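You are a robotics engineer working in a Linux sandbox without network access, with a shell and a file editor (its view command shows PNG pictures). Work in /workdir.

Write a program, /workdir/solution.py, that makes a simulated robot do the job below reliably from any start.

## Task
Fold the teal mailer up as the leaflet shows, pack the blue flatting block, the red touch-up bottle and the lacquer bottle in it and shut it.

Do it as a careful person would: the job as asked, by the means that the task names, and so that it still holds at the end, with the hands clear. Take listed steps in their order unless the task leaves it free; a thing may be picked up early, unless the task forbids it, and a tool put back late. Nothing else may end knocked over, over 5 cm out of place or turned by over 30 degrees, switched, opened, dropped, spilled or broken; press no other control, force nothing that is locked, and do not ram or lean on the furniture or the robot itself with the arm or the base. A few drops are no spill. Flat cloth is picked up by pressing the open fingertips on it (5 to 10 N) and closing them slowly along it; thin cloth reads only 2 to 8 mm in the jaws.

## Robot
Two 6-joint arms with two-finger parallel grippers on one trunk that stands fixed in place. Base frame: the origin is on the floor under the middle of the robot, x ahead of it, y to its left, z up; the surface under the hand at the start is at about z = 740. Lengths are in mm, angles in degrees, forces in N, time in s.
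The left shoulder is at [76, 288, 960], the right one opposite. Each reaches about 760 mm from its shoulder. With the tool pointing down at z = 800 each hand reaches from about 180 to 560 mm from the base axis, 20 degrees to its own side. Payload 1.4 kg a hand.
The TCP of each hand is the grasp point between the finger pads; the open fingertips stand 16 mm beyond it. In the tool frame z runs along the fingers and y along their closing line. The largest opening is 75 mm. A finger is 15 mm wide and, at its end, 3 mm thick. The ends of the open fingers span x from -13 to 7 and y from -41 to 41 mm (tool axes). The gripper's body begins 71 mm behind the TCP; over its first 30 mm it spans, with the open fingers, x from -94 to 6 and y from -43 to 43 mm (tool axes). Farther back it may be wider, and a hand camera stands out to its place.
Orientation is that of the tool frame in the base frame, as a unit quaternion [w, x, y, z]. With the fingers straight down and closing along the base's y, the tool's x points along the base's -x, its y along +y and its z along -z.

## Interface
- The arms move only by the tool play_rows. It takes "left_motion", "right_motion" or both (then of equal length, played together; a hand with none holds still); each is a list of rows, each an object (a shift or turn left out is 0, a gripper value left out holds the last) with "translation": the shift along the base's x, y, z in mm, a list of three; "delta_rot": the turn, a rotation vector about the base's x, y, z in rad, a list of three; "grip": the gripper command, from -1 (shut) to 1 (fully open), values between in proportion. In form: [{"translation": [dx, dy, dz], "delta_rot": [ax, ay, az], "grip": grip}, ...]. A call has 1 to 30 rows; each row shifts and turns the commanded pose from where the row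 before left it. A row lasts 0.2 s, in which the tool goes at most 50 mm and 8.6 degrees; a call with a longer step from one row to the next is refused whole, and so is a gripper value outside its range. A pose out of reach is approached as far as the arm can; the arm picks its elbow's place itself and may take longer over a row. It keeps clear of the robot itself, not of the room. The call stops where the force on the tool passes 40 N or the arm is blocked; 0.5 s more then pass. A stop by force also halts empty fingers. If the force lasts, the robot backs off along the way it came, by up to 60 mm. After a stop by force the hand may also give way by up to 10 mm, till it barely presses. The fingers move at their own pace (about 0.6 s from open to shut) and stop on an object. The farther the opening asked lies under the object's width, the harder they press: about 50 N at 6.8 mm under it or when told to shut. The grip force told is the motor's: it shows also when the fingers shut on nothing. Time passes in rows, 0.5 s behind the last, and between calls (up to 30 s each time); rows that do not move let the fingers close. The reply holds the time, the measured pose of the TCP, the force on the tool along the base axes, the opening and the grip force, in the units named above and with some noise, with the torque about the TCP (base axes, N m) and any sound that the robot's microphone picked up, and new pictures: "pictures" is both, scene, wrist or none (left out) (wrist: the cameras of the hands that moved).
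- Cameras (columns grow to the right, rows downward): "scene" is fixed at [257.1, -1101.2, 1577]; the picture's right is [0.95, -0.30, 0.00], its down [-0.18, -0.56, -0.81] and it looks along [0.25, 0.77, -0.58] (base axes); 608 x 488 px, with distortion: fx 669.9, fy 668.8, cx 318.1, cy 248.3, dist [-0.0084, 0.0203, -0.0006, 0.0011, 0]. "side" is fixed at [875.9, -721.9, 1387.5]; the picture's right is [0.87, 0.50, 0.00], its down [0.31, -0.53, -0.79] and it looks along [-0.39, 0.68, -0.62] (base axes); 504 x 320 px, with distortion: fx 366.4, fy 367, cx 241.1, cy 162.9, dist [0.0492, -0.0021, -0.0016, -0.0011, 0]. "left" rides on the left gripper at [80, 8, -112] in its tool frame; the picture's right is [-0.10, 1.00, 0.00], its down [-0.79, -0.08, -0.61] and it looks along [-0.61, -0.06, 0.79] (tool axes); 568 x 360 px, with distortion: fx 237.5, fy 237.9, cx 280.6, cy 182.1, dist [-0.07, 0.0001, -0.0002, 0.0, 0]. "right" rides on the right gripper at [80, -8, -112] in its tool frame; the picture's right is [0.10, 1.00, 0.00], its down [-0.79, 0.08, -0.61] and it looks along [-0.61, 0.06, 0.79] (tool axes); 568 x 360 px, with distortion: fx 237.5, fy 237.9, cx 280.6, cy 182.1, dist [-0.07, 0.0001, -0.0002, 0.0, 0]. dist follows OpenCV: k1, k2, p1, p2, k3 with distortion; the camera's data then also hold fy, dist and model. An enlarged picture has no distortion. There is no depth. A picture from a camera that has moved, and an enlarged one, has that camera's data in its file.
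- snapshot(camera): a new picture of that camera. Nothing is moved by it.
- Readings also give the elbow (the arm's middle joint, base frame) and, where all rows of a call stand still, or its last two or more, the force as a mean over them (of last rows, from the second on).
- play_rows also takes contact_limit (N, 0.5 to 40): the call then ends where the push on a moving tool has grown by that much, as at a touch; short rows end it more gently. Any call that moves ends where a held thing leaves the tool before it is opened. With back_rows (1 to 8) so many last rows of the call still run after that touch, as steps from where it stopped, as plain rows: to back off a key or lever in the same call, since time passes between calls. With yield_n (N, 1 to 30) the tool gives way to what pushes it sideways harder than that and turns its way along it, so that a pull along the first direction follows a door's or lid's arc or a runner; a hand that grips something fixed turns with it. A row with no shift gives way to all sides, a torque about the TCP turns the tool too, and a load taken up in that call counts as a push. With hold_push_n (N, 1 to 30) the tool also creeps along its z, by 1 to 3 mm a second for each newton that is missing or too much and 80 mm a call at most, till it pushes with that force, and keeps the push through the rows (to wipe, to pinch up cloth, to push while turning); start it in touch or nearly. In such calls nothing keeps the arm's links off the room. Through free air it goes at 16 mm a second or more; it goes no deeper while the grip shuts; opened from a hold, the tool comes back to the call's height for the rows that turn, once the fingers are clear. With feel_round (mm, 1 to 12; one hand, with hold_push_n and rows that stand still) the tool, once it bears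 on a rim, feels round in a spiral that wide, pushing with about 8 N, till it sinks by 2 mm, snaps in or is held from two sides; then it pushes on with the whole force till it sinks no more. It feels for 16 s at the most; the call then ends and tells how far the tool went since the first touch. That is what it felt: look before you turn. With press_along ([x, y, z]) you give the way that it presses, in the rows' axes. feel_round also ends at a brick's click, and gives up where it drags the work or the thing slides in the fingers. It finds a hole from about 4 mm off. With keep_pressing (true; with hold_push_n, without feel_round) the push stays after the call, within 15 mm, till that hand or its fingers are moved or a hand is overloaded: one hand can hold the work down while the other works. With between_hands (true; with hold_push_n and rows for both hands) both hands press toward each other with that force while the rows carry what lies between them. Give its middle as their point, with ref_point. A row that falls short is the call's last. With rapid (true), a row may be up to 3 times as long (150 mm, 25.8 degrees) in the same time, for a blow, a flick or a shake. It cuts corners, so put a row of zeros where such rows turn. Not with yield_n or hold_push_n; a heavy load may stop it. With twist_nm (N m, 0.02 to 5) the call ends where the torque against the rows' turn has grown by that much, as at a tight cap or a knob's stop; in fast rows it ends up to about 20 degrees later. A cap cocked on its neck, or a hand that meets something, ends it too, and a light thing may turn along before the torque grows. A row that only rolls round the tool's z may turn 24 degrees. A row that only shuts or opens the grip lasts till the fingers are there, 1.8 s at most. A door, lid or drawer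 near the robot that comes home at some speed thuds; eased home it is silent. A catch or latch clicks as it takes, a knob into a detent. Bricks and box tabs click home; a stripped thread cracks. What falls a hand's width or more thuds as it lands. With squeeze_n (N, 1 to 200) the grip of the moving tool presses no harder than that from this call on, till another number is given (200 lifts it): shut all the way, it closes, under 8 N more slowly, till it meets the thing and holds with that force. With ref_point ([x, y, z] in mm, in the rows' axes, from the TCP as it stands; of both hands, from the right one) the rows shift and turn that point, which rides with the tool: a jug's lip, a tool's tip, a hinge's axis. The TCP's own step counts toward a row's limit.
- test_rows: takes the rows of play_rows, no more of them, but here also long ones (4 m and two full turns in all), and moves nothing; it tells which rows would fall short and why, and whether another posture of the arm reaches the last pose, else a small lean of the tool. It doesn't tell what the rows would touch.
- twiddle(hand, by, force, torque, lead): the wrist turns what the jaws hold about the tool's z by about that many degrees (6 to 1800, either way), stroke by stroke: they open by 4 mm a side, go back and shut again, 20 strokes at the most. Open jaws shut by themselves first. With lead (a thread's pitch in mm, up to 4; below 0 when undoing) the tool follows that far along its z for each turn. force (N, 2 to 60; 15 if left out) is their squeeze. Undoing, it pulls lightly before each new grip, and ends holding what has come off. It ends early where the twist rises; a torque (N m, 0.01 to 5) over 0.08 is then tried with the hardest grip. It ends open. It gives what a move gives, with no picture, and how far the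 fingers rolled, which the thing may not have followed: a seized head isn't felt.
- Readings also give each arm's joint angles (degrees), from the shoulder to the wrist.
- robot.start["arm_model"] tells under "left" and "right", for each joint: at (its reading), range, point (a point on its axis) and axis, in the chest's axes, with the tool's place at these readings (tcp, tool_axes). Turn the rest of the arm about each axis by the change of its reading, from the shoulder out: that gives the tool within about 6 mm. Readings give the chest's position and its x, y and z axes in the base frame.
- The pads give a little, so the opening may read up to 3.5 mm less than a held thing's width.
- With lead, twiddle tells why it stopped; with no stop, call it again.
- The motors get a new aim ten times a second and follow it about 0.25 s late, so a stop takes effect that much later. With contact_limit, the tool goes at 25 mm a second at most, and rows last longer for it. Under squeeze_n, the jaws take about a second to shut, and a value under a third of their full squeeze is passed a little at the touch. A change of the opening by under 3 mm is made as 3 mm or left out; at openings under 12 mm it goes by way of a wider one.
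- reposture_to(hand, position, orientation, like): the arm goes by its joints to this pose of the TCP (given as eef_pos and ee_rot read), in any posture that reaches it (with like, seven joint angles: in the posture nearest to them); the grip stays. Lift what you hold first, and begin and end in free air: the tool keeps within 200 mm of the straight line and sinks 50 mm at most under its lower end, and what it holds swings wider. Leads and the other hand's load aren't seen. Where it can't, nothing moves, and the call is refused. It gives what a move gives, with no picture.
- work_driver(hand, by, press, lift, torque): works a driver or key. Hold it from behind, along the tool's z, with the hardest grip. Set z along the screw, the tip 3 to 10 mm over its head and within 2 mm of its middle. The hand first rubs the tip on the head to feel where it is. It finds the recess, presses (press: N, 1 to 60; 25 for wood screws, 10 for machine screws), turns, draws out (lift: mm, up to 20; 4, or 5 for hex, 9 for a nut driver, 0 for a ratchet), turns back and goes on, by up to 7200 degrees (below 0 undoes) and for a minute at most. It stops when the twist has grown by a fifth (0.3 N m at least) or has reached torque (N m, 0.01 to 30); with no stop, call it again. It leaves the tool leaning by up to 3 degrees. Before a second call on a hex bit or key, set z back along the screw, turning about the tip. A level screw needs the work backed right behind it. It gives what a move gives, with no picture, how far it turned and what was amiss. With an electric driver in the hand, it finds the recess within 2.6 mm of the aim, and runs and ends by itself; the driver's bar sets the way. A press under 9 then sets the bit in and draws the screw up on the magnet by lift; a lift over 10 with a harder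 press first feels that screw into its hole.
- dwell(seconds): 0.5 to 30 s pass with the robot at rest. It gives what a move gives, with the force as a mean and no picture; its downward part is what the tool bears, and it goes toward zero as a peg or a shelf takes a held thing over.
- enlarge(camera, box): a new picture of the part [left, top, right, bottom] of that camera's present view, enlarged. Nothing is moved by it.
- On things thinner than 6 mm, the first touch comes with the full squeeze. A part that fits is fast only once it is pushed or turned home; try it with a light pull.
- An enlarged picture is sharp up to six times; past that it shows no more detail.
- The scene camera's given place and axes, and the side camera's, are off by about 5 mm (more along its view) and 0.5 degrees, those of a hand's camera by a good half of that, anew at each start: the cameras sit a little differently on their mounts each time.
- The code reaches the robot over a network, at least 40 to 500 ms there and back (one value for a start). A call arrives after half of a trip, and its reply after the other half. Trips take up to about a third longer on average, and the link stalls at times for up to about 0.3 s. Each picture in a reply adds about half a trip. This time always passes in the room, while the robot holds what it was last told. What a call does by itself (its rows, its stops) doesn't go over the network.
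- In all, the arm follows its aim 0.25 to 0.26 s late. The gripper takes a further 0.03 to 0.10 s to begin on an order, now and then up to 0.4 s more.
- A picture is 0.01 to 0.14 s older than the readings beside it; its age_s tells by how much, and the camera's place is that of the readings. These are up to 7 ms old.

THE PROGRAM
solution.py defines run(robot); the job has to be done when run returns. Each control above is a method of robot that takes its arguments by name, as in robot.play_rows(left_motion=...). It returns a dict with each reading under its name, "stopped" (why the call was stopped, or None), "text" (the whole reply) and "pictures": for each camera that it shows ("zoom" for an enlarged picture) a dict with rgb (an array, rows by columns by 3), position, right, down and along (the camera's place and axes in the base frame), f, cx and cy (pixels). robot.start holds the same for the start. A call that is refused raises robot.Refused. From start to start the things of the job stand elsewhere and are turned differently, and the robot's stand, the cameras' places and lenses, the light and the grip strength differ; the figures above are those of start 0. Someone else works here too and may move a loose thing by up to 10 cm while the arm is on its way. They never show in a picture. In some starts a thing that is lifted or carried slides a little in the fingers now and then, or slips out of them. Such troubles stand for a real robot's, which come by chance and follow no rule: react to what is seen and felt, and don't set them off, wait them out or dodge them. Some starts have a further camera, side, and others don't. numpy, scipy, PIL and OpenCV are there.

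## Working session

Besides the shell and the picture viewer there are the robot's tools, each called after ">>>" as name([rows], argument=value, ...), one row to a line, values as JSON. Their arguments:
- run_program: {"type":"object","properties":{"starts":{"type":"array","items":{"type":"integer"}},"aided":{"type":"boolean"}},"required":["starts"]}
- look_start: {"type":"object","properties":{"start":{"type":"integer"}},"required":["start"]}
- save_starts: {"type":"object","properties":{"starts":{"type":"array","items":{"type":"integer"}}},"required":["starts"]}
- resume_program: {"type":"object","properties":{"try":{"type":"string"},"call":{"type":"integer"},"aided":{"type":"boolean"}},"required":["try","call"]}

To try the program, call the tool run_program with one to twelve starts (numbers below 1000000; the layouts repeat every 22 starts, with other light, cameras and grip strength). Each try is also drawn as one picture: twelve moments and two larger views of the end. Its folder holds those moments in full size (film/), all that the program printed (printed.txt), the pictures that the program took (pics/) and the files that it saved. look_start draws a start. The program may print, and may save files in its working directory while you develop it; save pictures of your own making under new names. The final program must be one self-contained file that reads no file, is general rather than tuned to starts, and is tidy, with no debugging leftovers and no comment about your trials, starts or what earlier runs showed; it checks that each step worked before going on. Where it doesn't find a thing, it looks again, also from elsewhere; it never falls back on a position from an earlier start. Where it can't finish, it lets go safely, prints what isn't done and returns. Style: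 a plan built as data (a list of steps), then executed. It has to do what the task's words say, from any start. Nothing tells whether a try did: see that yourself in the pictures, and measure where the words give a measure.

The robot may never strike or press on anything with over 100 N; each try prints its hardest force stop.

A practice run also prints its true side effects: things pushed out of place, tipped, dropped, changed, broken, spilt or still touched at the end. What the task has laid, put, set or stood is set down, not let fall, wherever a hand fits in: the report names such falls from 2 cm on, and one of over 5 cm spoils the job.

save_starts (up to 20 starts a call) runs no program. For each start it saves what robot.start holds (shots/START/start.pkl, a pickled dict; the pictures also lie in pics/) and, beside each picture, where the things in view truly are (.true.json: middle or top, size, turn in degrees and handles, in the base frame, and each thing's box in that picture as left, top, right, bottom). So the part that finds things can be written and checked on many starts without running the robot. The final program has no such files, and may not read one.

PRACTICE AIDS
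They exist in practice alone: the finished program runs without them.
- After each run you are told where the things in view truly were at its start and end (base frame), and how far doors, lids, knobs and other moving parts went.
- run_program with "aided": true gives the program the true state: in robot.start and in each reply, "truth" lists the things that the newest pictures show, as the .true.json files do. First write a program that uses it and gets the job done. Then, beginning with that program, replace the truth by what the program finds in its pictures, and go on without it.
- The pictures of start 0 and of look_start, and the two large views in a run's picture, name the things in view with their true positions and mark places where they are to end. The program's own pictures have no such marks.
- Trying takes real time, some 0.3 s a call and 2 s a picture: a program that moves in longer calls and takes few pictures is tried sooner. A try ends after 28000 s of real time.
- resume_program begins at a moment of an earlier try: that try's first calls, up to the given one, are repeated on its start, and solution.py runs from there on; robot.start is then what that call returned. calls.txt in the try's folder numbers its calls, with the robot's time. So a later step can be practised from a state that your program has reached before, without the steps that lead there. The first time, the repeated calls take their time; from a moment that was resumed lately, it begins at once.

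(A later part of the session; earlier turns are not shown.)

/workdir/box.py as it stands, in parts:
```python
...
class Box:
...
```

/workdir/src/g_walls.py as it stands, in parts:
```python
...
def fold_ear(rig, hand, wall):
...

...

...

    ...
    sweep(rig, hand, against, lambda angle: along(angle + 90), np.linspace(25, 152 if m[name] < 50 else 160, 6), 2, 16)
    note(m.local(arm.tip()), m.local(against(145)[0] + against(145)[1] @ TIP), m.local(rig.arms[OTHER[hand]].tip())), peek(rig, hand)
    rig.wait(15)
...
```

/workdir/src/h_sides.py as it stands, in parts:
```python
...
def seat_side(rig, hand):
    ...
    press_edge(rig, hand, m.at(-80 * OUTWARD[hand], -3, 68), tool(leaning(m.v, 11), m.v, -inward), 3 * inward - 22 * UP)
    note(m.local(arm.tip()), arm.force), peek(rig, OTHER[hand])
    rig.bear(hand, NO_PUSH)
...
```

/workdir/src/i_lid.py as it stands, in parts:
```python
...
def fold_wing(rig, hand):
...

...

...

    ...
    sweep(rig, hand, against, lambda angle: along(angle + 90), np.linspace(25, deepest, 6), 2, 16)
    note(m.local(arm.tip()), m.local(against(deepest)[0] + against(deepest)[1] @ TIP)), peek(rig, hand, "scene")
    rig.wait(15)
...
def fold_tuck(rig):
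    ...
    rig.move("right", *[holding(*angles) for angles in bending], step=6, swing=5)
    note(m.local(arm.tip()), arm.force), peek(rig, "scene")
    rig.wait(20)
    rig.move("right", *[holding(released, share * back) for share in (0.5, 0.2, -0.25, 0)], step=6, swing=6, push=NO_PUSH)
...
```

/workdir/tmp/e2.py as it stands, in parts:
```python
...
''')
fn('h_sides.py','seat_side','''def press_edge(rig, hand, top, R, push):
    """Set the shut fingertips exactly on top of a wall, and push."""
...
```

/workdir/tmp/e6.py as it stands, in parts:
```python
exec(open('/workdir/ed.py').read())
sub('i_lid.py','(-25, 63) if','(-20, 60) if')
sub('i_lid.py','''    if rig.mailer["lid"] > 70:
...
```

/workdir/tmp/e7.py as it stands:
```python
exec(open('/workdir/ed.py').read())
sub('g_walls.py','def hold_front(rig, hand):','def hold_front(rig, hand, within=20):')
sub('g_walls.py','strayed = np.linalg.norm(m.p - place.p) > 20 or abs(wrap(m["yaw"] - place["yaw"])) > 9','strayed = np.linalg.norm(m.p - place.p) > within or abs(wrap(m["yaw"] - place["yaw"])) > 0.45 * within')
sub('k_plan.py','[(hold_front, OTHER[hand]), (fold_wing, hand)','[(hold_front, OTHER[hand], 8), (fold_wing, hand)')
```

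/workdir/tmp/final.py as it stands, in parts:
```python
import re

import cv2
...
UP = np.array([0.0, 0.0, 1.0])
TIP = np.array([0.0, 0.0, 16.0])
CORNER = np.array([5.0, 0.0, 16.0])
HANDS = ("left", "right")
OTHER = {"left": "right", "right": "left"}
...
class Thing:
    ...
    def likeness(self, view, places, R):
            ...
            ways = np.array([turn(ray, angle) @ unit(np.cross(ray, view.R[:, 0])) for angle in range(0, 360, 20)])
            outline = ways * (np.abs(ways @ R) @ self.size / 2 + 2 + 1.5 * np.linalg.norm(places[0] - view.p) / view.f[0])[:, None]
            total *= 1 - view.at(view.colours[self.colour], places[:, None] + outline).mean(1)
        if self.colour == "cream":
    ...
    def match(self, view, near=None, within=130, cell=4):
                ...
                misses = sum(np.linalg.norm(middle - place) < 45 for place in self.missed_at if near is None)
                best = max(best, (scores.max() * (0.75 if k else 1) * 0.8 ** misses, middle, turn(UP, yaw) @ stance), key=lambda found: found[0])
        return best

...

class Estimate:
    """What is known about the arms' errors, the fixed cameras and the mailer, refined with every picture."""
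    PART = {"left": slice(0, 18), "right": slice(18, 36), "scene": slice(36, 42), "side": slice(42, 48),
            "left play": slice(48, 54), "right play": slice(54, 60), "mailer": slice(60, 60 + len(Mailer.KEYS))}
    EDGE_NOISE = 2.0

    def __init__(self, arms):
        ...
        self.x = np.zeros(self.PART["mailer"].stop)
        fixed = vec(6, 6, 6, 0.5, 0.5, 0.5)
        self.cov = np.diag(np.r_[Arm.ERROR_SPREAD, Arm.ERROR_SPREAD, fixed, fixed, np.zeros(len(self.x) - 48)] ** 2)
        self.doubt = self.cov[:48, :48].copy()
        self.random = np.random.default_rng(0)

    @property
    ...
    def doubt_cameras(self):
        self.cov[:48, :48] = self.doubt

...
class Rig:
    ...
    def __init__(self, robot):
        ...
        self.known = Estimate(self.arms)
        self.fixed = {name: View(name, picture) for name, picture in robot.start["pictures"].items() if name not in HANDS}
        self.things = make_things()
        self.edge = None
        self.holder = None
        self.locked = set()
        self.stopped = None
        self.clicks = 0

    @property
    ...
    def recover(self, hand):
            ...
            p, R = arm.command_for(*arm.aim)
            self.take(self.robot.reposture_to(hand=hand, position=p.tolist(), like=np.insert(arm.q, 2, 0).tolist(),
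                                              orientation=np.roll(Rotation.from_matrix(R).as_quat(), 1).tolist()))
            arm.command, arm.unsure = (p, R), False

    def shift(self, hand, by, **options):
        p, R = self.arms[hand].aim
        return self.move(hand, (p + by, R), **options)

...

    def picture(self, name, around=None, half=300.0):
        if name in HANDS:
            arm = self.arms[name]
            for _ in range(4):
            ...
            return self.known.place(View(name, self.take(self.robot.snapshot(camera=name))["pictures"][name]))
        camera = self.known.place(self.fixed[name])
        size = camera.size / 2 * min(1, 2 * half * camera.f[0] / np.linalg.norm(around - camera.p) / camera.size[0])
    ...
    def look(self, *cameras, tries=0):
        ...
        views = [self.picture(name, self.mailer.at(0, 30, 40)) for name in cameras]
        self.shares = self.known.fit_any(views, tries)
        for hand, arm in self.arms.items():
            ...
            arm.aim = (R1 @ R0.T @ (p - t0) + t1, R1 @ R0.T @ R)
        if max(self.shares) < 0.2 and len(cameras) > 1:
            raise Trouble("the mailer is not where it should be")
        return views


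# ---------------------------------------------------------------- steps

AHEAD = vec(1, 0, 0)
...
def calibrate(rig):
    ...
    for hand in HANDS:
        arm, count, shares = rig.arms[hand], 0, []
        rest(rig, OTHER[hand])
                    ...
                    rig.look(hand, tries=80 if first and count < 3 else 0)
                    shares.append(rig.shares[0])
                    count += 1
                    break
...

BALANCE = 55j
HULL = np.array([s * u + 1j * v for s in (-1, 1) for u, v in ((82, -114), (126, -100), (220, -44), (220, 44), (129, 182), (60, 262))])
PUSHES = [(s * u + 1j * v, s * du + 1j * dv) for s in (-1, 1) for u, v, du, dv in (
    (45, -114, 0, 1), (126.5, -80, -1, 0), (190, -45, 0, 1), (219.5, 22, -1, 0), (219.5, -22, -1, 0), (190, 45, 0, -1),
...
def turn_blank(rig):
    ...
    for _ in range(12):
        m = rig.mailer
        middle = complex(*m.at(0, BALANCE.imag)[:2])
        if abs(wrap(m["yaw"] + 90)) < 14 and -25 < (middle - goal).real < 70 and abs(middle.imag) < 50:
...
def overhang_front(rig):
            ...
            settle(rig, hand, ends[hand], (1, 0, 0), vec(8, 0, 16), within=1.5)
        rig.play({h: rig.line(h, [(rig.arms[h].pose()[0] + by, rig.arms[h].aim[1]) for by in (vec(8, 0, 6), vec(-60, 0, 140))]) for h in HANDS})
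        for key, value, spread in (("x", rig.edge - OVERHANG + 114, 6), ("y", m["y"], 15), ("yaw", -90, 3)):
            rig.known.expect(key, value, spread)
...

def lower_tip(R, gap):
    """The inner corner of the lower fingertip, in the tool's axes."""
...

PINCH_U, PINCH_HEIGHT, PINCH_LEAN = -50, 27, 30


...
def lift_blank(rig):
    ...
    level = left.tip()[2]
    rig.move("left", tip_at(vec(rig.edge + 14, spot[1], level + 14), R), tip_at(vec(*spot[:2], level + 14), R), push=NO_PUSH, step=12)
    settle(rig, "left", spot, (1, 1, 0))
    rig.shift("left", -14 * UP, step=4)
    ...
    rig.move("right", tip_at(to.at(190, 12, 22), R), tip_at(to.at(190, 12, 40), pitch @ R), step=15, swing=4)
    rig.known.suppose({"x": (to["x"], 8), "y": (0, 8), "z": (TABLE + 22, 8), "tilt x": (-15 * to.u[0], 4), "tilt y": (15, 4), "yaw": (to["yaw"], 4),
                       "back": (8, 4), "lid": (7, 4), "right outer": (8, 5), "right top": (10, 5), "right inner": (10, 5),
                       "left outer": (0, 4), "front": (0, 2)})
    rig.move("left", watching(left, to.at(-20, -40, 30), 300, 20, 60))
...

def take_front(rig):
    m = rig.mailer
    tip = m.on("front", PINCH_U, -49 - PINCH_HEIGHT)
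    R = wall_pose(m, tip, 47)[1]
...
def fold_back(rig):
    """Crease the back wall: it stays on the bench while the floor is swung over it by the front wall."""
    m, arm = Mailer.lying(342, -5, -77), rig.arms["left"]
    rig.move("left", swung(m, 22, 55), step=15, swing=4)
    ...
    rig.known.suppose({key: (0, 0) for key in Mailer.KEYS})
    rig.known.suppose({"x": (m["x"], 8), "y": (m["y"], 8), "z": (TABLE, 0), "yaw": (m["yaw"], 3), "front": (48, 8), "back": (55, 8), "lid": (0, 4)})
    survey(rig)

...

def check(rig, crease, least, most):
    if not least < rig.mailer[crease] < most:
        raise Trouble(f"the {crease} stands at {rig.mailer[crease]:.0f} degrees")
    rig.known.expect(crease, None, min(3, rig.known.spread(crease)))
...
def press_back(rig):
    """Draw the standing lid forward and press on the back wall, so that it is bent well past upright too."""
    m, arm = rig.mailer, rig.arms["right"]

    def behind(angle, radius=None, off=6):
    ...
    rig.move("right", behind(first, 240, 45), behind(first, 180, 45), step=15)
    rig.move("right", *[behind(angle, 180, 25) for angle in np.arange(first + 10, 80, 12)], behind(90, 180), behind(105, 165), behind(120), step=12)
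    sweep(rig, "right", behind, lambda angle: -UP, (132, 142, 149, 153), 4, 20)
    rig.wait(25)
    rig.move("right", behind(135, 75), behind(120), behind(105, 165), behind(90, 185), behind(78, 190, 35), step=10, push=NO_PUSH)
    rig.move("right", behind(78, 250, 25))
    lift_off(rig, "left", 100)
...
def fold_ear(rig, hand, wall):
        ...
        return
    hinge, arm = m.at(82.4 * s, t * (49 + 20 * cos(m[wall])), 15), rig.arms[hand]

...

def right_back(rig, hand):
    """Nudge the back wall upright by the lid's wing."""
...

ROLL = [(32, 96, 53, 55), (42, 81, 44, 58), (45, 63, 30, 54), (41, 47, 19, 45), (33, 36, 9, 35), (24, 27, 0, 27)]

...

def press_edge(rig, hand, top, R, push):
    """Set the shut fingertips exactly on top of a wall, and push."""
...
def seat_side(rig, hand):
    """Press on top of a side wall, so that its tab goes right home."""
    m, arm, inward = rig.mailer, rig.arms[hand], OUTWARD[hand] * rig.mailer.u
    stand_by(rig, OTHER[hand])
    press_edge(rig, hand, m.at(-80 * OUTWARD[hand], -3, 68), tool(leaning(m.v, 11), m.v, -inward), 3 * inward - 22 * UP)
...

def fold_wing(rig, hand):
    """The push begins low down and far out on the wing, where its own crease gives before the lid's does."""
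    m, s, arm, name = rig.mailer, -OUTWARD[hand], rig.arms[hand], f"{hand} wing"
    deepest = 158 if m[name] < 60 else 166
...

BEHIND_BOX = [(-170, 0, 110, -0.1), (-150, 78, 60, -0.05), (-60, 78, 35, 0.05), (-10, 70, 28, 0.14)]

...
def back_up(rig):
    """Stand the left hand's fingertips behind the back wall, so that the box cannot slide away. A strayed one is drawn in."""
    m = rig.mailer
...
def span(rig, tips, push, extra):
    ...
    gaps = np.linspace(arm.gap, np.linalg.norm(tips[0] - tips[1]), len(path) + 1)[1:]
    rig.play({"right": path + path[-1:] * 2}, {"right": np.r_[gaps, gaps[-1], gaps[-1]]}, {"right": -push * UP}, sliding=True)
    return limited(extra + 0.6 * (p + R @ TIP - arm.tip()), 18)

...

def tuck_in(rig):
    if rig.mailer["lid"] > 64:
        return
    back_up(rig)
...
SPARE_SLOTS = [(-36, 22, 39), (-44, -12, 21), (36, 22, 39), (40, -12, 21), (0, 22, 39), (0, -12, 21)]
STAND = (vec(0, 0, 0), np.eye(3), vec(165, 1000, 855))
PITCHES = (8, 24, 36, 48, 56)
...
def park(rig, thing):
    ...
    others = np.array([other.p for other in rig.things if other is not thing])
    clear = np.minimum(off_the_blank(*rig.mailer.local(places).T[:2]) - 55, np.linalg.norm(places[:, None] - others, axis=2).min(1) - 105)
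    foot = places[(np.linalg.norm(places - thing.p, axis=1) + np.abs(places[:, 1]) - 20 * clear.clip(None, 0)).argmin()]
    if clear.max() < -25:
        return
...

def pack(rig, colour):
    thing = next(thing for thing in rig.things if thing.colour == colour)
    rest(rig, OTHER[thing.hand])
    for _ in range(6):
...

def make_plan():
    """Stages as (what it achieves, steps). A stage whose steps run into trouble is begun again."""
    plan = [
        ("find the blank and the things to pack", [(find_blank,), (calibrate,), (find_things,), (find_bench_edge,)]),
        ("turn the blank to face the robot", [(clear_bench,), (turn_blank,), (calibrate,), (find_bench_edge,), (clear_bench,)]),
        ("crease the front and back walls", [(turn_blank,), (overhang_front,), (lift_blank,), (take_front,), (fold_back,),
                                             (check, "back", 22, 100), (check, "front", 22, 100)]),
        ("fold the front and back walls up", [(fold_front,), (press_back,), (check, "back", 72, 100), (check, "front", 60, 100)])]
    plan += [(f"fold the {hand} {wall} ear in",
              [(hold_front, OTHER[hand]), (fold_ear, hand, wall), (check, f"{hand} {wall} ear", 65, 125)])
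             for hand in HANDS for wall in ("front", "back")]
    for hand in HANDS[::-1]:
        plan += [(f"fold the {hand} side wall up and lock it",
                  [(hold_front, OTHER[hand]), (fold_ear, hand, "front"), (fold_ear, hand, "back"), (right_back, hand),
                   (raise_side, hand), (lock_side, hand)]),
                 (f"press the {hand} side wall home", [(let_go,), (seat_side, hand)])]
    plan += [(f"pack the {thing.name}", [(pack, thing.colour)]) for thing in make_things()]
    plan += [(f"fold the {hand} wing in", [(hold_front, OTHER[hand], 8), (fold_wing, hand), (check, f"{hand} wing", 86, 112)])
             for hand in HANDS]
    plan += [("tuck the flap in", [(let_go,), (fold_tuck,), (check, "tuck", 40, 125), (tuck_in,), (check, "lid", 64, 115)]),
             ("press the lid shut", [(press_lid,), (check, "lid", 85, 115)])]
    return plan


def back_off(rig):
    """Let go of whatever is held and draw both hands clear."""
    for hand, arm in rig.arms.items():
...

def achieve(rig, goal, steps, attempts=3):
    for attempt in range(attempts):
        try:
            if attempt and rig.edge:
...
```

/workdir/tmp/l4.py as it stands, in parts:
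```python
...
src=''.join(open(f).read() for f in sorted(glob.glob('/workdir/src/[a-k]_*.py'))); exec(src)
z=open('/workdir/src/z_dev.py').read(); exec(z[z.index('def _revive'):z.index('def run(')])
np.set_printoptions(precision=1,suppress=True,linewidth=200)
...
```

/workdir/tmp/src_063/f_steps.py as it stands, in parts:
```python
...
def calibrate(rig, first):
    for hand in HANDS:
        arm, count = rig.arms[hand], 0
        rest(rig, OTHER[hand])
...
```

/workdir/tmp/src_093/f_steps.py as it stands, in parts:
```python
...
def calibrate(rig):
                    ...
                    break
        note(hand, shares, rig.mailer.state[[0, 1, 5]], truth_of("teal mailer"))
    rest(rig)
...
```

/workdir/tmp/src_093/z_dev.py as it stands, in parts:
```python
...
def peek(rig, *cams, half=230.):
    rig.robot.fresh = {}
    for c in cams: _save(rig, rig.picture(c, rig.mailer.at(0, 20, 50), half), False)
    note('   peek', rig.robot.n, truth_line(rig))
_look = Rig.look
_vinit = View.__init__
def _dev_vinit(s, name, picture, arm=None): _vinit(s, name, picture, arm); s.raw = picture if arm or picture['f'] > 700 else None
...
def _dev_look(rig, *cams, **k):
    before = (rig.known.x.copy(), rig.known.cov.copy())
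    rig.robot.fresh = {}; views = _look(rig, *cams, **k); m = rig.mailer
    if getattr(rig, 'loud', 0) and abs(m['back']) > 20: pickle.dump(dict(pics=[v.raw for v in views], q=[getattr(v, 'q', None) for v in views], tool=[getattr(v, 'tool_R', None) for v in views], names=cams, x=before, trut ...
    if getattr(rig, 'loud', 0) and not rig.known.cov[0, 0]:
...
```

```bash
cd /workdir && cp -r src tmp/src_099 && grep -n "= rig.look\|= self.look\|\.fixed\|\.shares\|\"side\"" src/*.py | cut -c1-140; cat > tmp/e8.py <<'EOF'
exec(open('/workdir/ed.py').read())
sub('a_geo.py','import re\n','''"""Fold the teal mailer as its leaflet shows, pack the flatting block and the two bottles in it, and shut it.

The mailer is modelled as flat panels joined by creases. That model and the arms' errors are fitted to the pictures,
and every move is laid out in the mailer's own frame. Card springs back, so each crease is bent well past its angle
and held there for a while. make_plan lists the stages of the job, and run carries them out.
"""
import re
''')
sub('a_geo.py','''TIP = np.array([0.0, 0.0, 16.0])
CORNER = np.array([5.0, 0.0, 16.0])
''','''# in the tool's axes: the middle of the fingertips, and their corner on the camera's side
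TIP = np.array([0.0, 0.0, 16.0])
CORNER = np.array([5.0, 0.0, 16.0])
''')
# pictures
sub('c_see.py','''            outline = ways * (np.abs(ways @ R) @ self.size / 2 + 2 + 1.5 * np.linalg.norm(places[0] - view.p) / view.f[0])[:, None]
''','''            blur = 2 + 1.5 * np.linalg.norm(places[0] - view.p) / view.f[0]
            outline = ways * (np.abs(ways @ R) @ self.size / 2 + blur)[:, None]
''')
sub('c_see.py','''                best = max(best, (scores.max() * (0.75 if k else 1) * 0.8 ** misses, middle, turn(UP, yaw) @ stance), key=lambda found: found[0])
''','''                likeness = scores.max() * (0.75 if k else 1) * 0.8 ** misses
                if likeness > best[0]:
                    best = (likeness, middle, turn(UP, yaw) @ stance)
''')
# estimate
sub('d_fit.py','''class Estimate:
    """What is known about the arms' errors, the fixed cameras and the mailer, refined with every picture."""
    PART = {"left": slice(0, 18), "right": slice(18, 36), "scene": slice(36, 42), "side": slice(42, 48),
            "left play": slice(48, 54), "right play": slice(54, 60), "mailer": slice(60, 60 + len(Mailer.KEYS))}
''','''# ---------------------------------------------------------------- fitting the model to the pictures

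class Estimate:
    """What is known about the arms' errors, the scene camera and the mailer, refined with every picture."""
    PART = {"left": slice(0, 18), "right": slice(18, 36), "scene": slice(36, 42),
            "left play": slice(42, 48), "right play": slice(48, 54), "mailer": slice(54, 54 + len(Mailer.KEYS))}
    CAMERAS = slice(0, 42)
''')
sub('d_fit.py','''        fixed = vec(6, 6, 6, 0.5, 0.5, 0.5)
        self.cov = np.diag(np.r_[Arm.ERROR_SPREAD, Arm.ERROR_SPREAD, fixed, fixed, np.zeros(len(self.x) - 48)] ** 2)
        self.doubt = self.cov[:48, :48].copy()
''','''        self.cov = np.zeros((len(self.x), len(self.x)))
        self.doubt = np.diag(np.r_[Arm.ERROR_SPREAD, Arm.ERROR_SPREAD, 6, 6, 6, 0.5, 0.5, 0.5] ** 2)
        self.doubt_cameras()
''')
sub('d_fit.py','''        self.doubt = self.cov[:48, :48].copy()
        self.forget(np.arange(48), 0)
''','''        self.doubt = self.cov[self.CAMERAS, self.CAMERAS].copy()
        self.forget(np.arange(len(self.doubt)), 0)
''')
sub('d_fit.py','self.cov[:48, :48] = self.doubt','self.cov[self.CAMERAS, self.CAMERAS] = self.doubt')
# rig
sub('e_rig.py','''        self.fixed = {name: View(name, picture) for name, picture in robot.start["pictures"].items() if name not in HANDS}
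        self.things = make_things()
        self.edge = None
        self.holder = None
        self.locked = set()
        self.stopped = None
        self.clicks = 0
''','''        self.scene = View("scene", robot.start["pictures"]["scene"])
        self.things = make_things()
        self.edge = None        # x of the bench's front edge
        self.holder = None      # the hand that pinches the front wall
        self.locked = set()     # the creases that can no longer move
        self.stopped = None     # why the last move was cut short
        self.clicks = 0         # tabs heard going home
''')
sub('e_rig.py','camera = self.known.place(self.fixed[name])','camera = self.known.place(self.scene)')
sub('e_rig.py','''    def picture(self, name, around=None, half=300.0):
''','''    def picture(self, name, around=None, half=300.0):
        """A hand's view once it has come to rest, or the scene camera's, enlarged round a point if one is given."""
''')
sub('e_rig.py','''            self.take(self.robot.reposture_to(hand=hand, position=p.tolist(), like=np.insert(arm.q, 2, 0).tolist(),
                                              orientation=np.roll(Rotation.from_matrix(R).as_quat(), 1).tolist()))
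            arm.command, arm.unsure = (p, R), False
''','''            try:
                self.take(self.robot.reposture_to(hand=hand, position=p.tolist(), like=np.insert(arm.q, 2, 0).tolist(),
                                                  orientation=np.roll(Rotation.from_matrix(R).as_quat(), 1).tolist()))
            except self.robot.Refused:
                return
            arm.command, arm.unsure = (p, R), False
''')
sub('e_rig.py','self.shares = self.known.fit_any(views, tries)','shares = self.known.fit_any(views, tries)')
sub('e_rig.py','''        if max(self.shares) < 0.2 and len(cameras) > 1:
            raise Trouble("the mailer is not where it should be")
        return views
''','''        if max(shares) < 0.2 and len(cameras) > 1:
            raise Trouble("the mailer is not where it should be")
''')
sub('z_dev.py','''    rig.robot.fresh = {}; views = _look(rig, *cams, **k); m = rig.mailer
''','''    rig.robot.fresh = {}
    try: _look(rig, *cams, **k)
    except Trouble: note('   badlook', LASTFIT[1], truth_line(rig)); raise
    m = rig.mailer; views, rig.shares = LASTFIT
''')
sub('z_dev.py','_look = Rig.look\n','''_look = Rig.look; _fit_any = Estimate.fit_any; LASTFIT = []
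def _dev_fit_any(s, views, tries):
    r = _fit_any(s, views, tries); LASTFIT[:] = views, r; return r
Estimate.fit_any = _dev_fit_any
''')
# steps
sub('f_steps.py','# ---------------------------------------------------------------- steps\n','# ---------------------------------------------------------------- finding the blank and the bench\n\n')
sub('f_steps.py','arm, count, shares = rig.arms[hand], 0, []','arm, count = rig.arms[hand], 0')
sub('f_steps.py','                    shares.append(rig.shares[0])\n','')
sub('f_steps.py','note(hand, shares, ','note(hand, rig.shares, ')
sub('f_steps.py','''BALANCE = 55j
HULL = np.array([s * u + 1j * v for s in (-1, 1) for u, v in ((82, -114), (126, -100), (220, -44), (220, 44), (129, 182), (60, 262))])
''','''# ---------------------------------------------------------------- sliding the flat blank into place

# as u + i v: the point that the blank turns about, its outermost corners, and where and which way it can be pushed
BALANCE = 55j
HULL = np.array([s * u + 1j * v for s in (-1, 1)
                 for u, v in ((82, -114), (126, -100), (220, -44), (220, 44), (129, 182), (60, 262))])
''')
sub('f_steps.py','''        rig.play({h: rig.line(h, [(rig.arms[h].pose()[0] + by, rig.arms[h].aim[1]) for by in (vec(8, 0, 6), vec(-60, 0, 140))]) for h in HANDS})
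''','''        rig.play({hand: rig.line(hand, [(arm.pose()[0] + by, arm.aim[1]) for by in (vec(8, 0, 6), vec(-60, 0, 140))])
                  for hand, arm in rig.arms.items()})
''')
s=open('/workdir/src/f_steps.py').read(); i=s.index('def lower_tip'); lower=s[i:].strip('\n'); open('/workdir/src/f_steps.py','w').write(s[:i].rstrip('\n')+'\n')
sub('g_walls.py','PINCH_U, PINCH_HEIGHT, PINCH_LEAN = -50, 27, 30\n','''# ---------------------------------------------------------------- the front and back walls and their ears

# where the left hand carries the blank by its front wall
PINCH_U, PINCH_HEIGHT, PINCH_LEAN = -50, 27, 30


'''+lower+'\n')
sub('g_walls.py','''    rig.move("left", tip_at(vec(rig.edge + 14, spot[1], level + 14), R), tip_at(vec(*spot[:2], level + 14), R), push=NO_PUSH, step=12)
''','''    rig.move("left", *[tip_at(vec(x, spot[1], level + 14), R) for x in (rig.edge + 14, spot[0])], push=NO_PUSH, step=12)
''')
sub('g_walls.py','''    rig.known.suppose({"x": (to["x"], 8), "y": (0, 8), "z": (TABLE + 22, 8), "tilt x": (-15 * to.u[0], 4), "tilt y": (15, 4), "yaw": (to["yaw"], 4),
''','''    rig.known.suppose({"x": (to["x"], 8), "y": (0, 8), "z": (TABLE + 22, 8),
                       "tilt x": (-15 * to.u[0], 4), "tilt y": (15, 4), "yaw": (to["yaw"], 4),
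''')
sub('g_walls.py','''"yaw": (m["yaw"], 3), "front": (48, 8), "back": (55, 8), "lid": (0, 4)})''','''"yaw": (m["yaw"], 3),
                       "front": (48, 8), "back": (55, 8), "lid": (0, 4)})''')
sub('g_walls.py','''for angle in np.arange(first + 10, 80, 12)], behind(90, 180),''','''for angle in np.arange(first + 10, 80, 12)],
             behind(90, 180),''')
sub('g_walls.py','''behind(90, 185), behind(78, 190, 35), step=10, push=NO_PUSH)''','''behind(90, 185), behind(78, 190, 35),
             step=10, push=NO_PUSH)''')
sub('g_walls.py','m, arm = Mailer.lying(342, -5, -77), rig.arms["left"]','m = Mailer.lying(342, -5, -77)')
sub('g_walls.py','hinge, arm = m.at(82.4 * s, t * (49 + 20 * cos(m[wall])), 15), rig.arms[hand]','hinge = m.at(82.4 * s, t * (49 + 20 * cos(m[wall])), 15)')
sub('g_walls.py','note(m.local(arm.tip()), m.local(against(145)[0]','note(m.local(rig.arms[hand].tip()), m.local(against(145)[0]')
sub('g_walls.py','def take_front(rig):\n','def take_front(rig):\n    """The left hand takes the lifted blank over by its front wall."""\n')
sub('g_walls.py','def check(rig, crease, least, most):\n','def check(rig, crease, least, most):\n    """A crease, as last seen, has to stand between two angles."""\n')
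sub('h_sides.py','def right_back(rig, hand):','# ---------------------------------------------------------------- the side walls\n\ndef right_back(rig, hand):')
sub('h_sides.py','m, arm, inward = rig.mailer, rig.arms[hand], OUTWARD[hand] * rig.mailer.u\n    stand_by','m, inward = rig.mailer, OUTWARD[hand] * rig.mailer.u\n    stand_by')
sub('h_sides.py','note(m.local(arm.tip()), arm.force), peek(rig, OTHER[hand])','note(m.local(rig.arms[hand].tip())), peek(rig, OTHER[hand])')
sub('h_sides.py','ROLL = [(32,','# the fingers\' way as they roll the inner wall over: across, height, lean and gap, as for over_side\nROLL = [(32,')
s=open('/workdir/src/i_lid.py').read(); i=s.index('def fold_wing'); stand=s[:i]; open('/workdir/src/i_lid.py','w').write('# ---------------------------------------------------------------- the lid\n\n'+s[i:])
sub('h_sides.py','def press_edge(',stand+'def press_edge(')
sub('i_lid.py','m, s, arm, name = rig.mailer, -OUTWARD[hand], rig.arms[hand], f"{hand} wing"','m, s, name = rig.mailer, -OUTWARD[hand], f"{hand} wing"')
sub('i_lid.py','note(m.local(arm.tip()), m.local(against(deepest)','note(m.local(rig.arms[hand].tip()), m.local(against(deepest)')
sub('i_lid.py','''    m, arm = rig.mailer, rig.arms["right"]
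    lid, flap''','''    m = rig.mailer
    lid, flap''')
sub('i_lid.py','''    note(m.local(arm.tip()), arm.force), peek(rig, "scene")
    rig.wait(20)''','''    note(m.local(rig.arms["right"].tip())), peek(rig, "scene")
    rig.wait(20)''')
sub('i_lid.py','''"""Stand the left hand's fingertips behind the back wall, so that the box cannot slide away. A strayed one is drawn in."""''','''"""Stand the left fingertips behind the back wall, so that the box cannot slide away. One that has is drawn in."""''')
sub('i_lid.py','''    rig.play({"right": path + path[-1:] * 2}, {"right": np.r_[gaps, gaps[-1], gaps[-1]]}, {"right": -push * UP}, sliding=True)
''','''    gaps = np.r_[gaps, gaps[-1], gaps[-1]]
    rig.play({"right": path + path[-1:] * 2}, {"right": gaps}, {"right": -push * UP}, sliding=True)
''')
sub('i_lid.py','BEHIND_BOX = [','# the left fingertips\' way round to the back wall: u, v, w and how far the hand is turned toward the wall\nBEHIND_BOX = [')
sub('i_lid.py','def tuck_in(rig):\n','def tuck_in(rig):\n    """Close the lid with its flap inside the front wall, unless it is down already."""\n')
sub('j_things.py','''    clear = np.minimum(off_the_blank(*rig.mailer.local(places).T[:2]) - 55, np.linalg.norm(places[:, None] - others, axis=2).min(1) - 105)
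''','''    clear = np.minimum(off_the_blank(*rig.mailer.local(places).T[:2]) - 55,
                       np.linalg.norm(places[:, None] - others, axis=2).min(1) - 105)
''')
sub('j_things.py','def pack(rig, colour):\n','def pack(rig, colour):\n    """Get a thing into the box. One that is awkward to pick up, or lies badly in the box, is stood aside first."""\n')
sub('j_things.py','STAND = (vec','# the robot\'s stand as a box: middle, axes, half sizes\nSTAND = (vec')
fn('k_plan.py','make_plan','''def make_plan():
    """Stages as (what it achieves, steps), in the leaflet's order. A step is a function with its arguments."""
    plan = [("find the blank and the things to pack", [(find_blank,), (calibrate,), (find_things,), (find_bench_edge,)]),
            ("turn the blank to face the robot",
             [(clear_bench,), (turn_blank,), (calibrate,), (find_bench_edge,), (clear_bench,)]),
            ("crease the front and back walls",
             [(turn_blank,), (overhang_front,), (lift_blank,), (take_front,), (fold_back,),
              (check, "back", 22, 100), (check, "front", 22, 100)]),
            ("fold the front and back walls up",
             [(fold_front,), (press_back,), (check, "back", 72, 100), (check, "front", 60, 100)])]
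    plan += [(f"fold the {hand} {wall} ear in",
              [(hold_front, OTHER[hand]), (fold_ear, hand, wall), (check, f"{hand} {wall} ear", 65, 125)])
             for hand in HANDS for wall in ("front", "back")]
    for hand in HANDS[::-1]:
        plan += [(f"fold the {hand} side wall up and lock it",
                  [(hold_front, OTHER[hand]), (fold_ear, hand, "front"), (fold_ear, hand, "back"), (right_back, hand),
                   (raise_side, hand), (lock_side, hand)]),
                 (f"press the {hand} side wall home", [(let_go,), (seat_side, hand)])]
    plan += [(f"pack the {thing.name}", [(pack, thing.colour)]) for thing in make_things()]
    plan += [(f"fold the {hand} wing in",
              [(hold_front, OTHER[hand], 8), (fold_wing, hand), (check, f"{hand} wing", 86, 112)]) for hand in HANDS]
    plan += [("tuck the flap in",
              [(let_go,), (fold_tuck,), (check, "tuck", 40, 125), (tuck_in,), (check, "lid", 64, 115)]),
             ("press the lid shut", [(press_lid,), (check, "lid", 85, 115)])]
    return plan
''')
sub('k_plan.py','def achieve(rig, goal, steps, attempts=3):\n','def achieve(rig, goal, steps, attempts=3):\n    """Carry out a stage. If a step runs into trouble, draw back, look again and begin the stage anew."""\n')
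EOF
python tmp/e8.py && python fin.py tmp/final.py; ./mk.sh
```

```text
src/d_fit.py:3:    PART = {"left": slice(0, 18), "right": slice(18, 36), "scene": slice(36, 42), "side": slice(42, 48),
src/e_rig.py:10:        self.fixed = {name: View(name, picture) for name, picture in robot.start["pictures"].items() if name not in HANDS}
src/e_rig.py:118:        camera = self.known.place(self.fixed[name])
src/e_rig.py:128:        self.shares = self.known.fit_any(views, tries)
src/e_rig.py:132:        if max(self.shares) < 0.2 and len(cameras) > 1:
src/f_steps.py:76:                    shares.append(rig.shares[0])
src/f_steps.py:82:    note("scene", rig.shares, rig.known.x[36:42], rig.known.x[:6], rig.known.x[18:24])
src/z_dev.py:60:        note('   look', rig.robot.n, rig.shares, m.state[:6], ' '.join('%s=%.0f' % (_abbr(n), m[n]) for n in CREASES if abs(
undefined: set()
2192 lines
```

>>> run_program(starts=[60,61,62,63,64,65,66,67,68,69,70,71], aided=true)

```text
start 60: the program ran to its end; ended at 1278 s after 710 calls; force stops 1, the hardest at 40 N; side effects: none; picture: runs/100_start60/film.png
truly, at the start (base frame, mm): teal mailer middle [428.0, 37.0, 741.0], turned -67.0 degrees; blue flatting block middle [381.0, -232.0, 750.0], turned 144.0 degrees; teal mailer inside top [431.0, 38.0, 743.0], turned -67.0 degrees; red touch-up bottle middle [603.0, 256.0, 760.0], turned -133.0 degrees; lacquer bottle middle [284.0, 166.0, 760.0], turned 124.0 degrees; teal mailer left wall top middle [368.0, 179.0, 741.0], turned to -0.0 degrees (shut 90.0, open 0.0); teal mailer left outer wall middle [382.0, 146.0, 741.0], turned to -0.0 degrees (shut 90.0, open 0.0); teal mailer left inner wall middle [354.0, 211.0, 741.0], turned to -0.0 degrees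 (shut 90.0, open 0.0); teal mailer left front ear middle [314.0, 101.0, 741.0], turned to -0.0 degrees (shut 90.0, open 0.0); teal mailer left back ear middle [461.0, 163.0, 741.0], turned to 0.0 degrees (shut 90.0, open 0.0); teal mailer front wall middle [353.0, 5.0, 741.0], turned to 0.0 degrees (shut 90.0, open 0.0); teal mailer back wall middle [503.0, 68.0, 741.0], turned to -0.0 degrees (shut 90.0, open 0.0); teal mailer left lid wing middle [538.0, 189.0, 741.0], turned to 0.0 degrees (shut 90.0, open 0.0); teal mailer right front ear middle [394.0, -90.0, 741.0], turned to -0.0 degrees (shut 90.0, open 0.0); teal mailer lid middle [577.0, 99.0, 741.0], turned to -0.0 degrees (shut 90.0, open 0.0); teal mailer right outer wall middle [473.0, -73.0, 741.0], turned to -0.0 degrees (shut 90.0, open 0.0)
truly, at the end (base frame, mm): teal mailer middle [378.0, -14.0, 741.0], turned -91.0 degrees; red touch-up bottle middle [399.0, 24.0, 763.0], turned -127.0 degrees; lacquer bottle middle [368.0, 15.0, 763.0], turned 150.0 degrees; teal mailer right wall top middle [376.0, -96.0, 806.0], turned to 92.9 degrees (shut 90.0, open 0.0); teal mailer right outer wall middle [376.0, -100.0, 774.0], turned to 89.6 degrees (shut 90.0, open 0.0); teal mailer right inner wall middle [376.0, -93.0, 775.0], turned to 86.4 degrees (shut 90.0, open 0.0); teal mailer right lid wing middle [378.0, -87.0, 781.0], turned to 93.4 degrees (shut 90.0, open 0.0); teal mailer left wall top middle [380.0, 69.0, 807.0], turned to 90.3 degrees (shut 90.0, open 0.0); teal mailer right back ear middle [403.0, -97.0, 772.0], turned to 89.4 degrees (shut 90.0, open 0.0); teal mailer left front ear middle [352.0, 70.0, 773.0], turned to 89.4 degrees (shut 90.0, open 0.0); teal mailer left outer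 wall middle [380.0, 72.0, 774.0], turned to 89.6 degrees (shut 90.0, open 0.0); teal mailer left inner wall middle [380.0, 65.0, 775.0], turned to 89.0 degrees (shut 90.0, open 0.0); teal mailer left lid wing middle [382.0, 60.0, 781.0], turned to 92.4 degrees (shut 90.0, open 0.0); teal mailer left back ear middle [407.0, 68.0, 772.0], turned to 89.4 degrees (shut 90.0, open 0.0); teal mailer lid middle [378.0, -14.0, 804.0], turned to 91.5 degrees (shut 90.0, open 0.0); teal mailer front wall middle [329.0, -13.0, 774.0], turned to 89.2 degrees (shut 90.0, open 0.0)
truly, parts that move: teal mailer left wall top turns from 90 (shut) to 0 (open) degrees: -0 at the start, -0.4 to 98.2 on the way, 90.3 at the end; teal mailer left outer wall turns from 90 (shut) to 0 (open) degrees: -0 at the start, -0.3 to 90.4 on the way, 89.6 at the end; teal mailer left inner wall turns from 90 (shut) to 0 (open) degrees: -0 at the start, -0 to 110.5 on the way, 89 at the end; teal mailer left front ear turns from 90 (shut) to 0 (open) degrees: -0 at the start, -8.4 to 159.6 on the way, 89.4 at the end; teal mailer left back ear turns from 90 (shut) to 0 (open) degrees: 0 at the start, -13.9 to 151.6 on the way, 89.4 at the end; teal mailer front wall turns from 90 (shut) to 0 (open) degrees: 0 at the start, -16.1 to 139 on the way, 89.2 at the end; teal mailer back wall turns from 90 (shut) to 0 (open) degrees: -0 at the start, -0.6 to 142.9 on the way, 91.2 at the end; teal mailer left lid wing turns from 90 (shut) to 0 (open) degrees: 0 at the start, 0 to 155 on the way, 92.4 at the end
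Could not fold the left wing in: the left wing stands at 86 degrees

start 61: the program ran to its end; ended at 1196 s after 684 calls; force stops 0; side effects: none; picture: runs/100_start61/film.png
truly, at the start (base frame, mm): teal mailer middle [546.0, 104.0, 741.0], turned 108.0 degrees; blue flatting block middle [310.0, -202.0, 750.0], turned -135.0 degrees; teal mailer inside top [542.0, 102.0, 743.0], turned 108.0 degrees; red touch-up bottle middle [277.0, 453.0, 760.0], turned -65.0 degrees; lacquer bottle middle [477.0, 384.0, 760.0], turned -81.0 degrees; teal mailer tuck flap middle [320.0, 31.0, 741.0], turned to -0.0 degrees (shut 90.0, open 0.0); teal mailer left lid wing middle [423.0, -39.0, 741.0], turned to 0.0 degrees (shut 90.0, open 0.0); teal mailer lid middle [392.0, 54.0, 741.0], turned to -0.0 degrees (shut 90.0, open 0.0); teal mailer right lid wing middle [363.0, 148.0, 741.0], turned to 0.0 degrees (shut 90.0, open 0.0); teal mailer back wall middle [468.0, 79.0, 741.0], turned to -0.0 degrees (shut 90.0, open 0.0); teal mailer left back ear middle [502.0, -20.0, 741.0], turned to 0.0 degrees (shut 90.0, open 0.0); teal mailer right back ear middle [438.0, 178.0, 741.0], turned to 0.0 degrees (shut 90.0, open 0.0); teal mailer left outer wall middle [582.0, -9.0, 741.0], turned to -0.0 degrees (shut 90.0, open 0.0); teal mailer left wall top middle [593.0, -43.0, 741.0], turned to -0.0 degrees (shut 90.0, open 0.0); teal mailer left inner wall middle [604.0, -77.0, 741.0], turned to -0.0 degrees (shut 90.0, open 0.0); teal mailer right outer wall middle [510.0, 216.0, 741.0], turned to -0.0 degrees (shut 90.0, open 0.0)
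truly, at the end (base frame, mm): teal mailer middle [380.0, -7.0, 741.0], turned -92.0 degrees; blue flatting block middle [381.0, -39.0, 753.0], turned 178.0 degrees; teal mailer inside top [384.0, -7.0, 743.0], turned -92.0 degrees; lacquer bottle middle [365.0, 21.0, 763.0], turned -94.0 degrees; teal mailer right wall top middle [378.0, -90.0, 806.0], turned to 93.2 degrees (shut 90.0, open 0.0); teal mailer right front ear middle [350.0, -89.0, 773.0], turned to 89.4 degrees (shut 90.0, open 0.0); teal mailer right outer wall middle [378.0, -93.0, 774.0], turned to 89.6 degrees (shut 90.0, open 0.0); teal mailer left wall top middle [383.0, 76.0, 807.0], turned to 90.2 degrees (shut 90.0, open 0.0); teal mailer right inner wall middle [378.0, -86.0, 774.0], turned to 86.2 degrees (shut 90.0, open 0.0); teal mailer right lid wing middle [380.0, -81.0, 781.0], turned to 91.8 degrees (shut 90.0, open 0.0); teal mailer right back ear middle [405.0, -91.0, 772.0], turned to 89.4 degrees (shut 90.0, open 0.0); teal mailer left front ear middle [355.0, 76.0, 773.0], turned to 89.4 degrees (shut 90.0, open 0.0); teal mailer left outer wall middle [383.0, 79.0, 774.0], turned to 89.6 degrees (shut 90.0, open 0.0); teal mailer left inner wall middle [383.0, 72.0, 775.0], turned to 89.1 degrees (shut 90.0, open 0.0); teal mailer left lid wing middle [384.0, 67.0, 781.0], turned to 90.5 degrees (shut 90.0, open 0.0); teal mailer left back ear middle [410.0, 75.0, 772.0], turned to 89.4 degrees (shut 90.0, open 0.0)
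truly, parts that move: teal mailer tuck flap turns from 90 (shut) to 0 (open) degrees: -0 at the start, -0 to 132.9 on the way, 88.2 at the end; teal mailer left lid wing turns from 90 (shut) to 0 (open) degrees: 0 at the start, 0 to 152.2 on the way, 90.5 at the end; teal mailer lid turns from 90 (shut) to 0 (open) degrees: -0 at the start, -12 to 91.5 on the way, 91.4 at the end; teal mailer right lid wing turns from 90 (shut) to 0 (open) degrees: 0 at the start, 0 to 155 on the way, 91.8 at the end; teal mailer back wall turns from 90 (shut) to 0 (open) degrees: -0 at the start, -0.2 to 146.1 on the way, 91.2 at the end; teal mailer left back ear turns from 90 (shut) to 0 (open) degrees: 0 at the start, -22.8 to 152.9 on the way, 89.4 at the end; teal mailer right back ear turns from 90 (shut) to 0 (open) degrees: 0 at the start, -22.8 to 161.9 on the way, 89.4 at the end; teal mailer left outer wall turns from 90 (shut) to 0 (open) degrees: -0 at the start, -0.3 to 90.4 on the way, 89.6 at the end

start 62: the program ran to its end; ended at 1460 s after 669 calls; force stops 0; side effects: none; picture: runs/100_start62/film.png
truly, at the start (base frame, mm): teal mailer middle [379.0, -161.0, 741.0], turned 139.0 degrees; blue flatting block middle [389.0, -446.0, 750.0], turned 158.0 degrees; teal mailer inside top [376.0, -164.0, 743.0], turned 139.0 degrees; red touch-up bottle middle [518.0, 69.0, 760.0], turned -77.0 degrees; lacquer bottle middle [452.0, 140.0, 760.0], turned 104.0 degrees; teal mailer back wall middle [326.0, -223.0, 741.0], turned to -0.0 degrees (shut 90.0, open 0.0); teal mailer lid middle [274.0, -283.0, 741.0], turned to -0.0 degrees (shut 90.0, open 0.0); teal mailer left back ear middle [406.0, -289.0, 741.0], turned to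 0.0 degrees (shut 90.0, open 0.0); teal mailer right back ear middle [248.0, -154.0, 741.0], turned to 0.0 degrees (shut 90.0, open 0.0); teal mailer left lid wing middle [349.0, -347.0, 741.0], turned to 0.0 degrees (shut 90.0, open 0.0); teal mailer right lid wing middle [200.0, -219.0, 741.0], turned to 0.0 degrees (shut 90.0, open 0.0); teal mailer tuck flap middle [224.0, -341.0, 741.0], turned to -0.0 degrees (shut 90.0, open 0.0); teal mailer left outer wall middle [469.0, -238.0, 741.0], turned to -0.0 degrees (shut 90.0, open 0.0); teal mailer right outer wall middle [289.0, -84.0, 741.0], turned to -0.0 degrees (shut 90.0, open 0.0); teal mailer front wall middle [432.0, -99.0, 741.0], turned to 0.0 degrees (shut 90.0, open 0.0); teal mailer left wall top middle [496.0, -261.0, 741.0], turned to -0.0 degrees (shut 90.0, open 0.0)
truly, at the end (base frame, mm): teal mailer middle [368.0, -7.0, 741.0], turned -89.0 degrees; blue flatting block middle [372.0, -40.0, 753.0], turned -179.0 degrees; teal mailer inside top [372.0, -7.0, 743.0], turned -89.0 degrees; lacquer bottle middle [355.0, 17.0, 763.0], turned 126.0 degrees; teal mailer right wall top middle [369.0, -90.0, 806.0], turned to 93.1 degrees (shut 90.0, open 0.0); teal mailer left wall top middle [367.0, 75.0, 807.0], turned to 89.8 degrees (shut 90.0, open 0.0); teal mailer right front ear middle [341.0, -90.0, 773.0], turned to 89.4 degrees (shut 90.0, open 0.0); teal mailer right outer wall middle [369.0, -93.0, 774.0], turned to 89.6 degrees (shut 90.0, open 0.0); teal mailer right inner wall middle [369.0, -86.0, 774.0], turned to 86.2 degrees (shut 90.0, open 0.0); teal mailer left front ear middle [339.0, 75.0, 773.0], turned to 89.4 degrees (shut 90.0, open 0.0); teal mailer right lid wing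 middle [371.0, -81.0, 781.0], turned to 92.8 degrees (shut 90.0, open 0.0); teal mailer left outer wall middle [367.0, 79.0, 774.0], turned to 89.6 degrees (shut 90.0, open 0.0); teal mailer right back ear middle [396.0, -90.0, 772.0], turned to 89.4 degrees (shut 90.0, open 0.0); teal mailer left inner wall middle [367.0, 71.0, 775.0], turned to 89.6 degrees (shut 90.0, open 0.0); teal mailer left lid wing middle [369.0, 67.0, 781.0], turned to 91.0 degrees (shut 90.0, open 0.0); teal mailer left back ear middle [394.0, 75.0, 772.0], turned to 89.4 degrees (shut 90.0, open 0.0)
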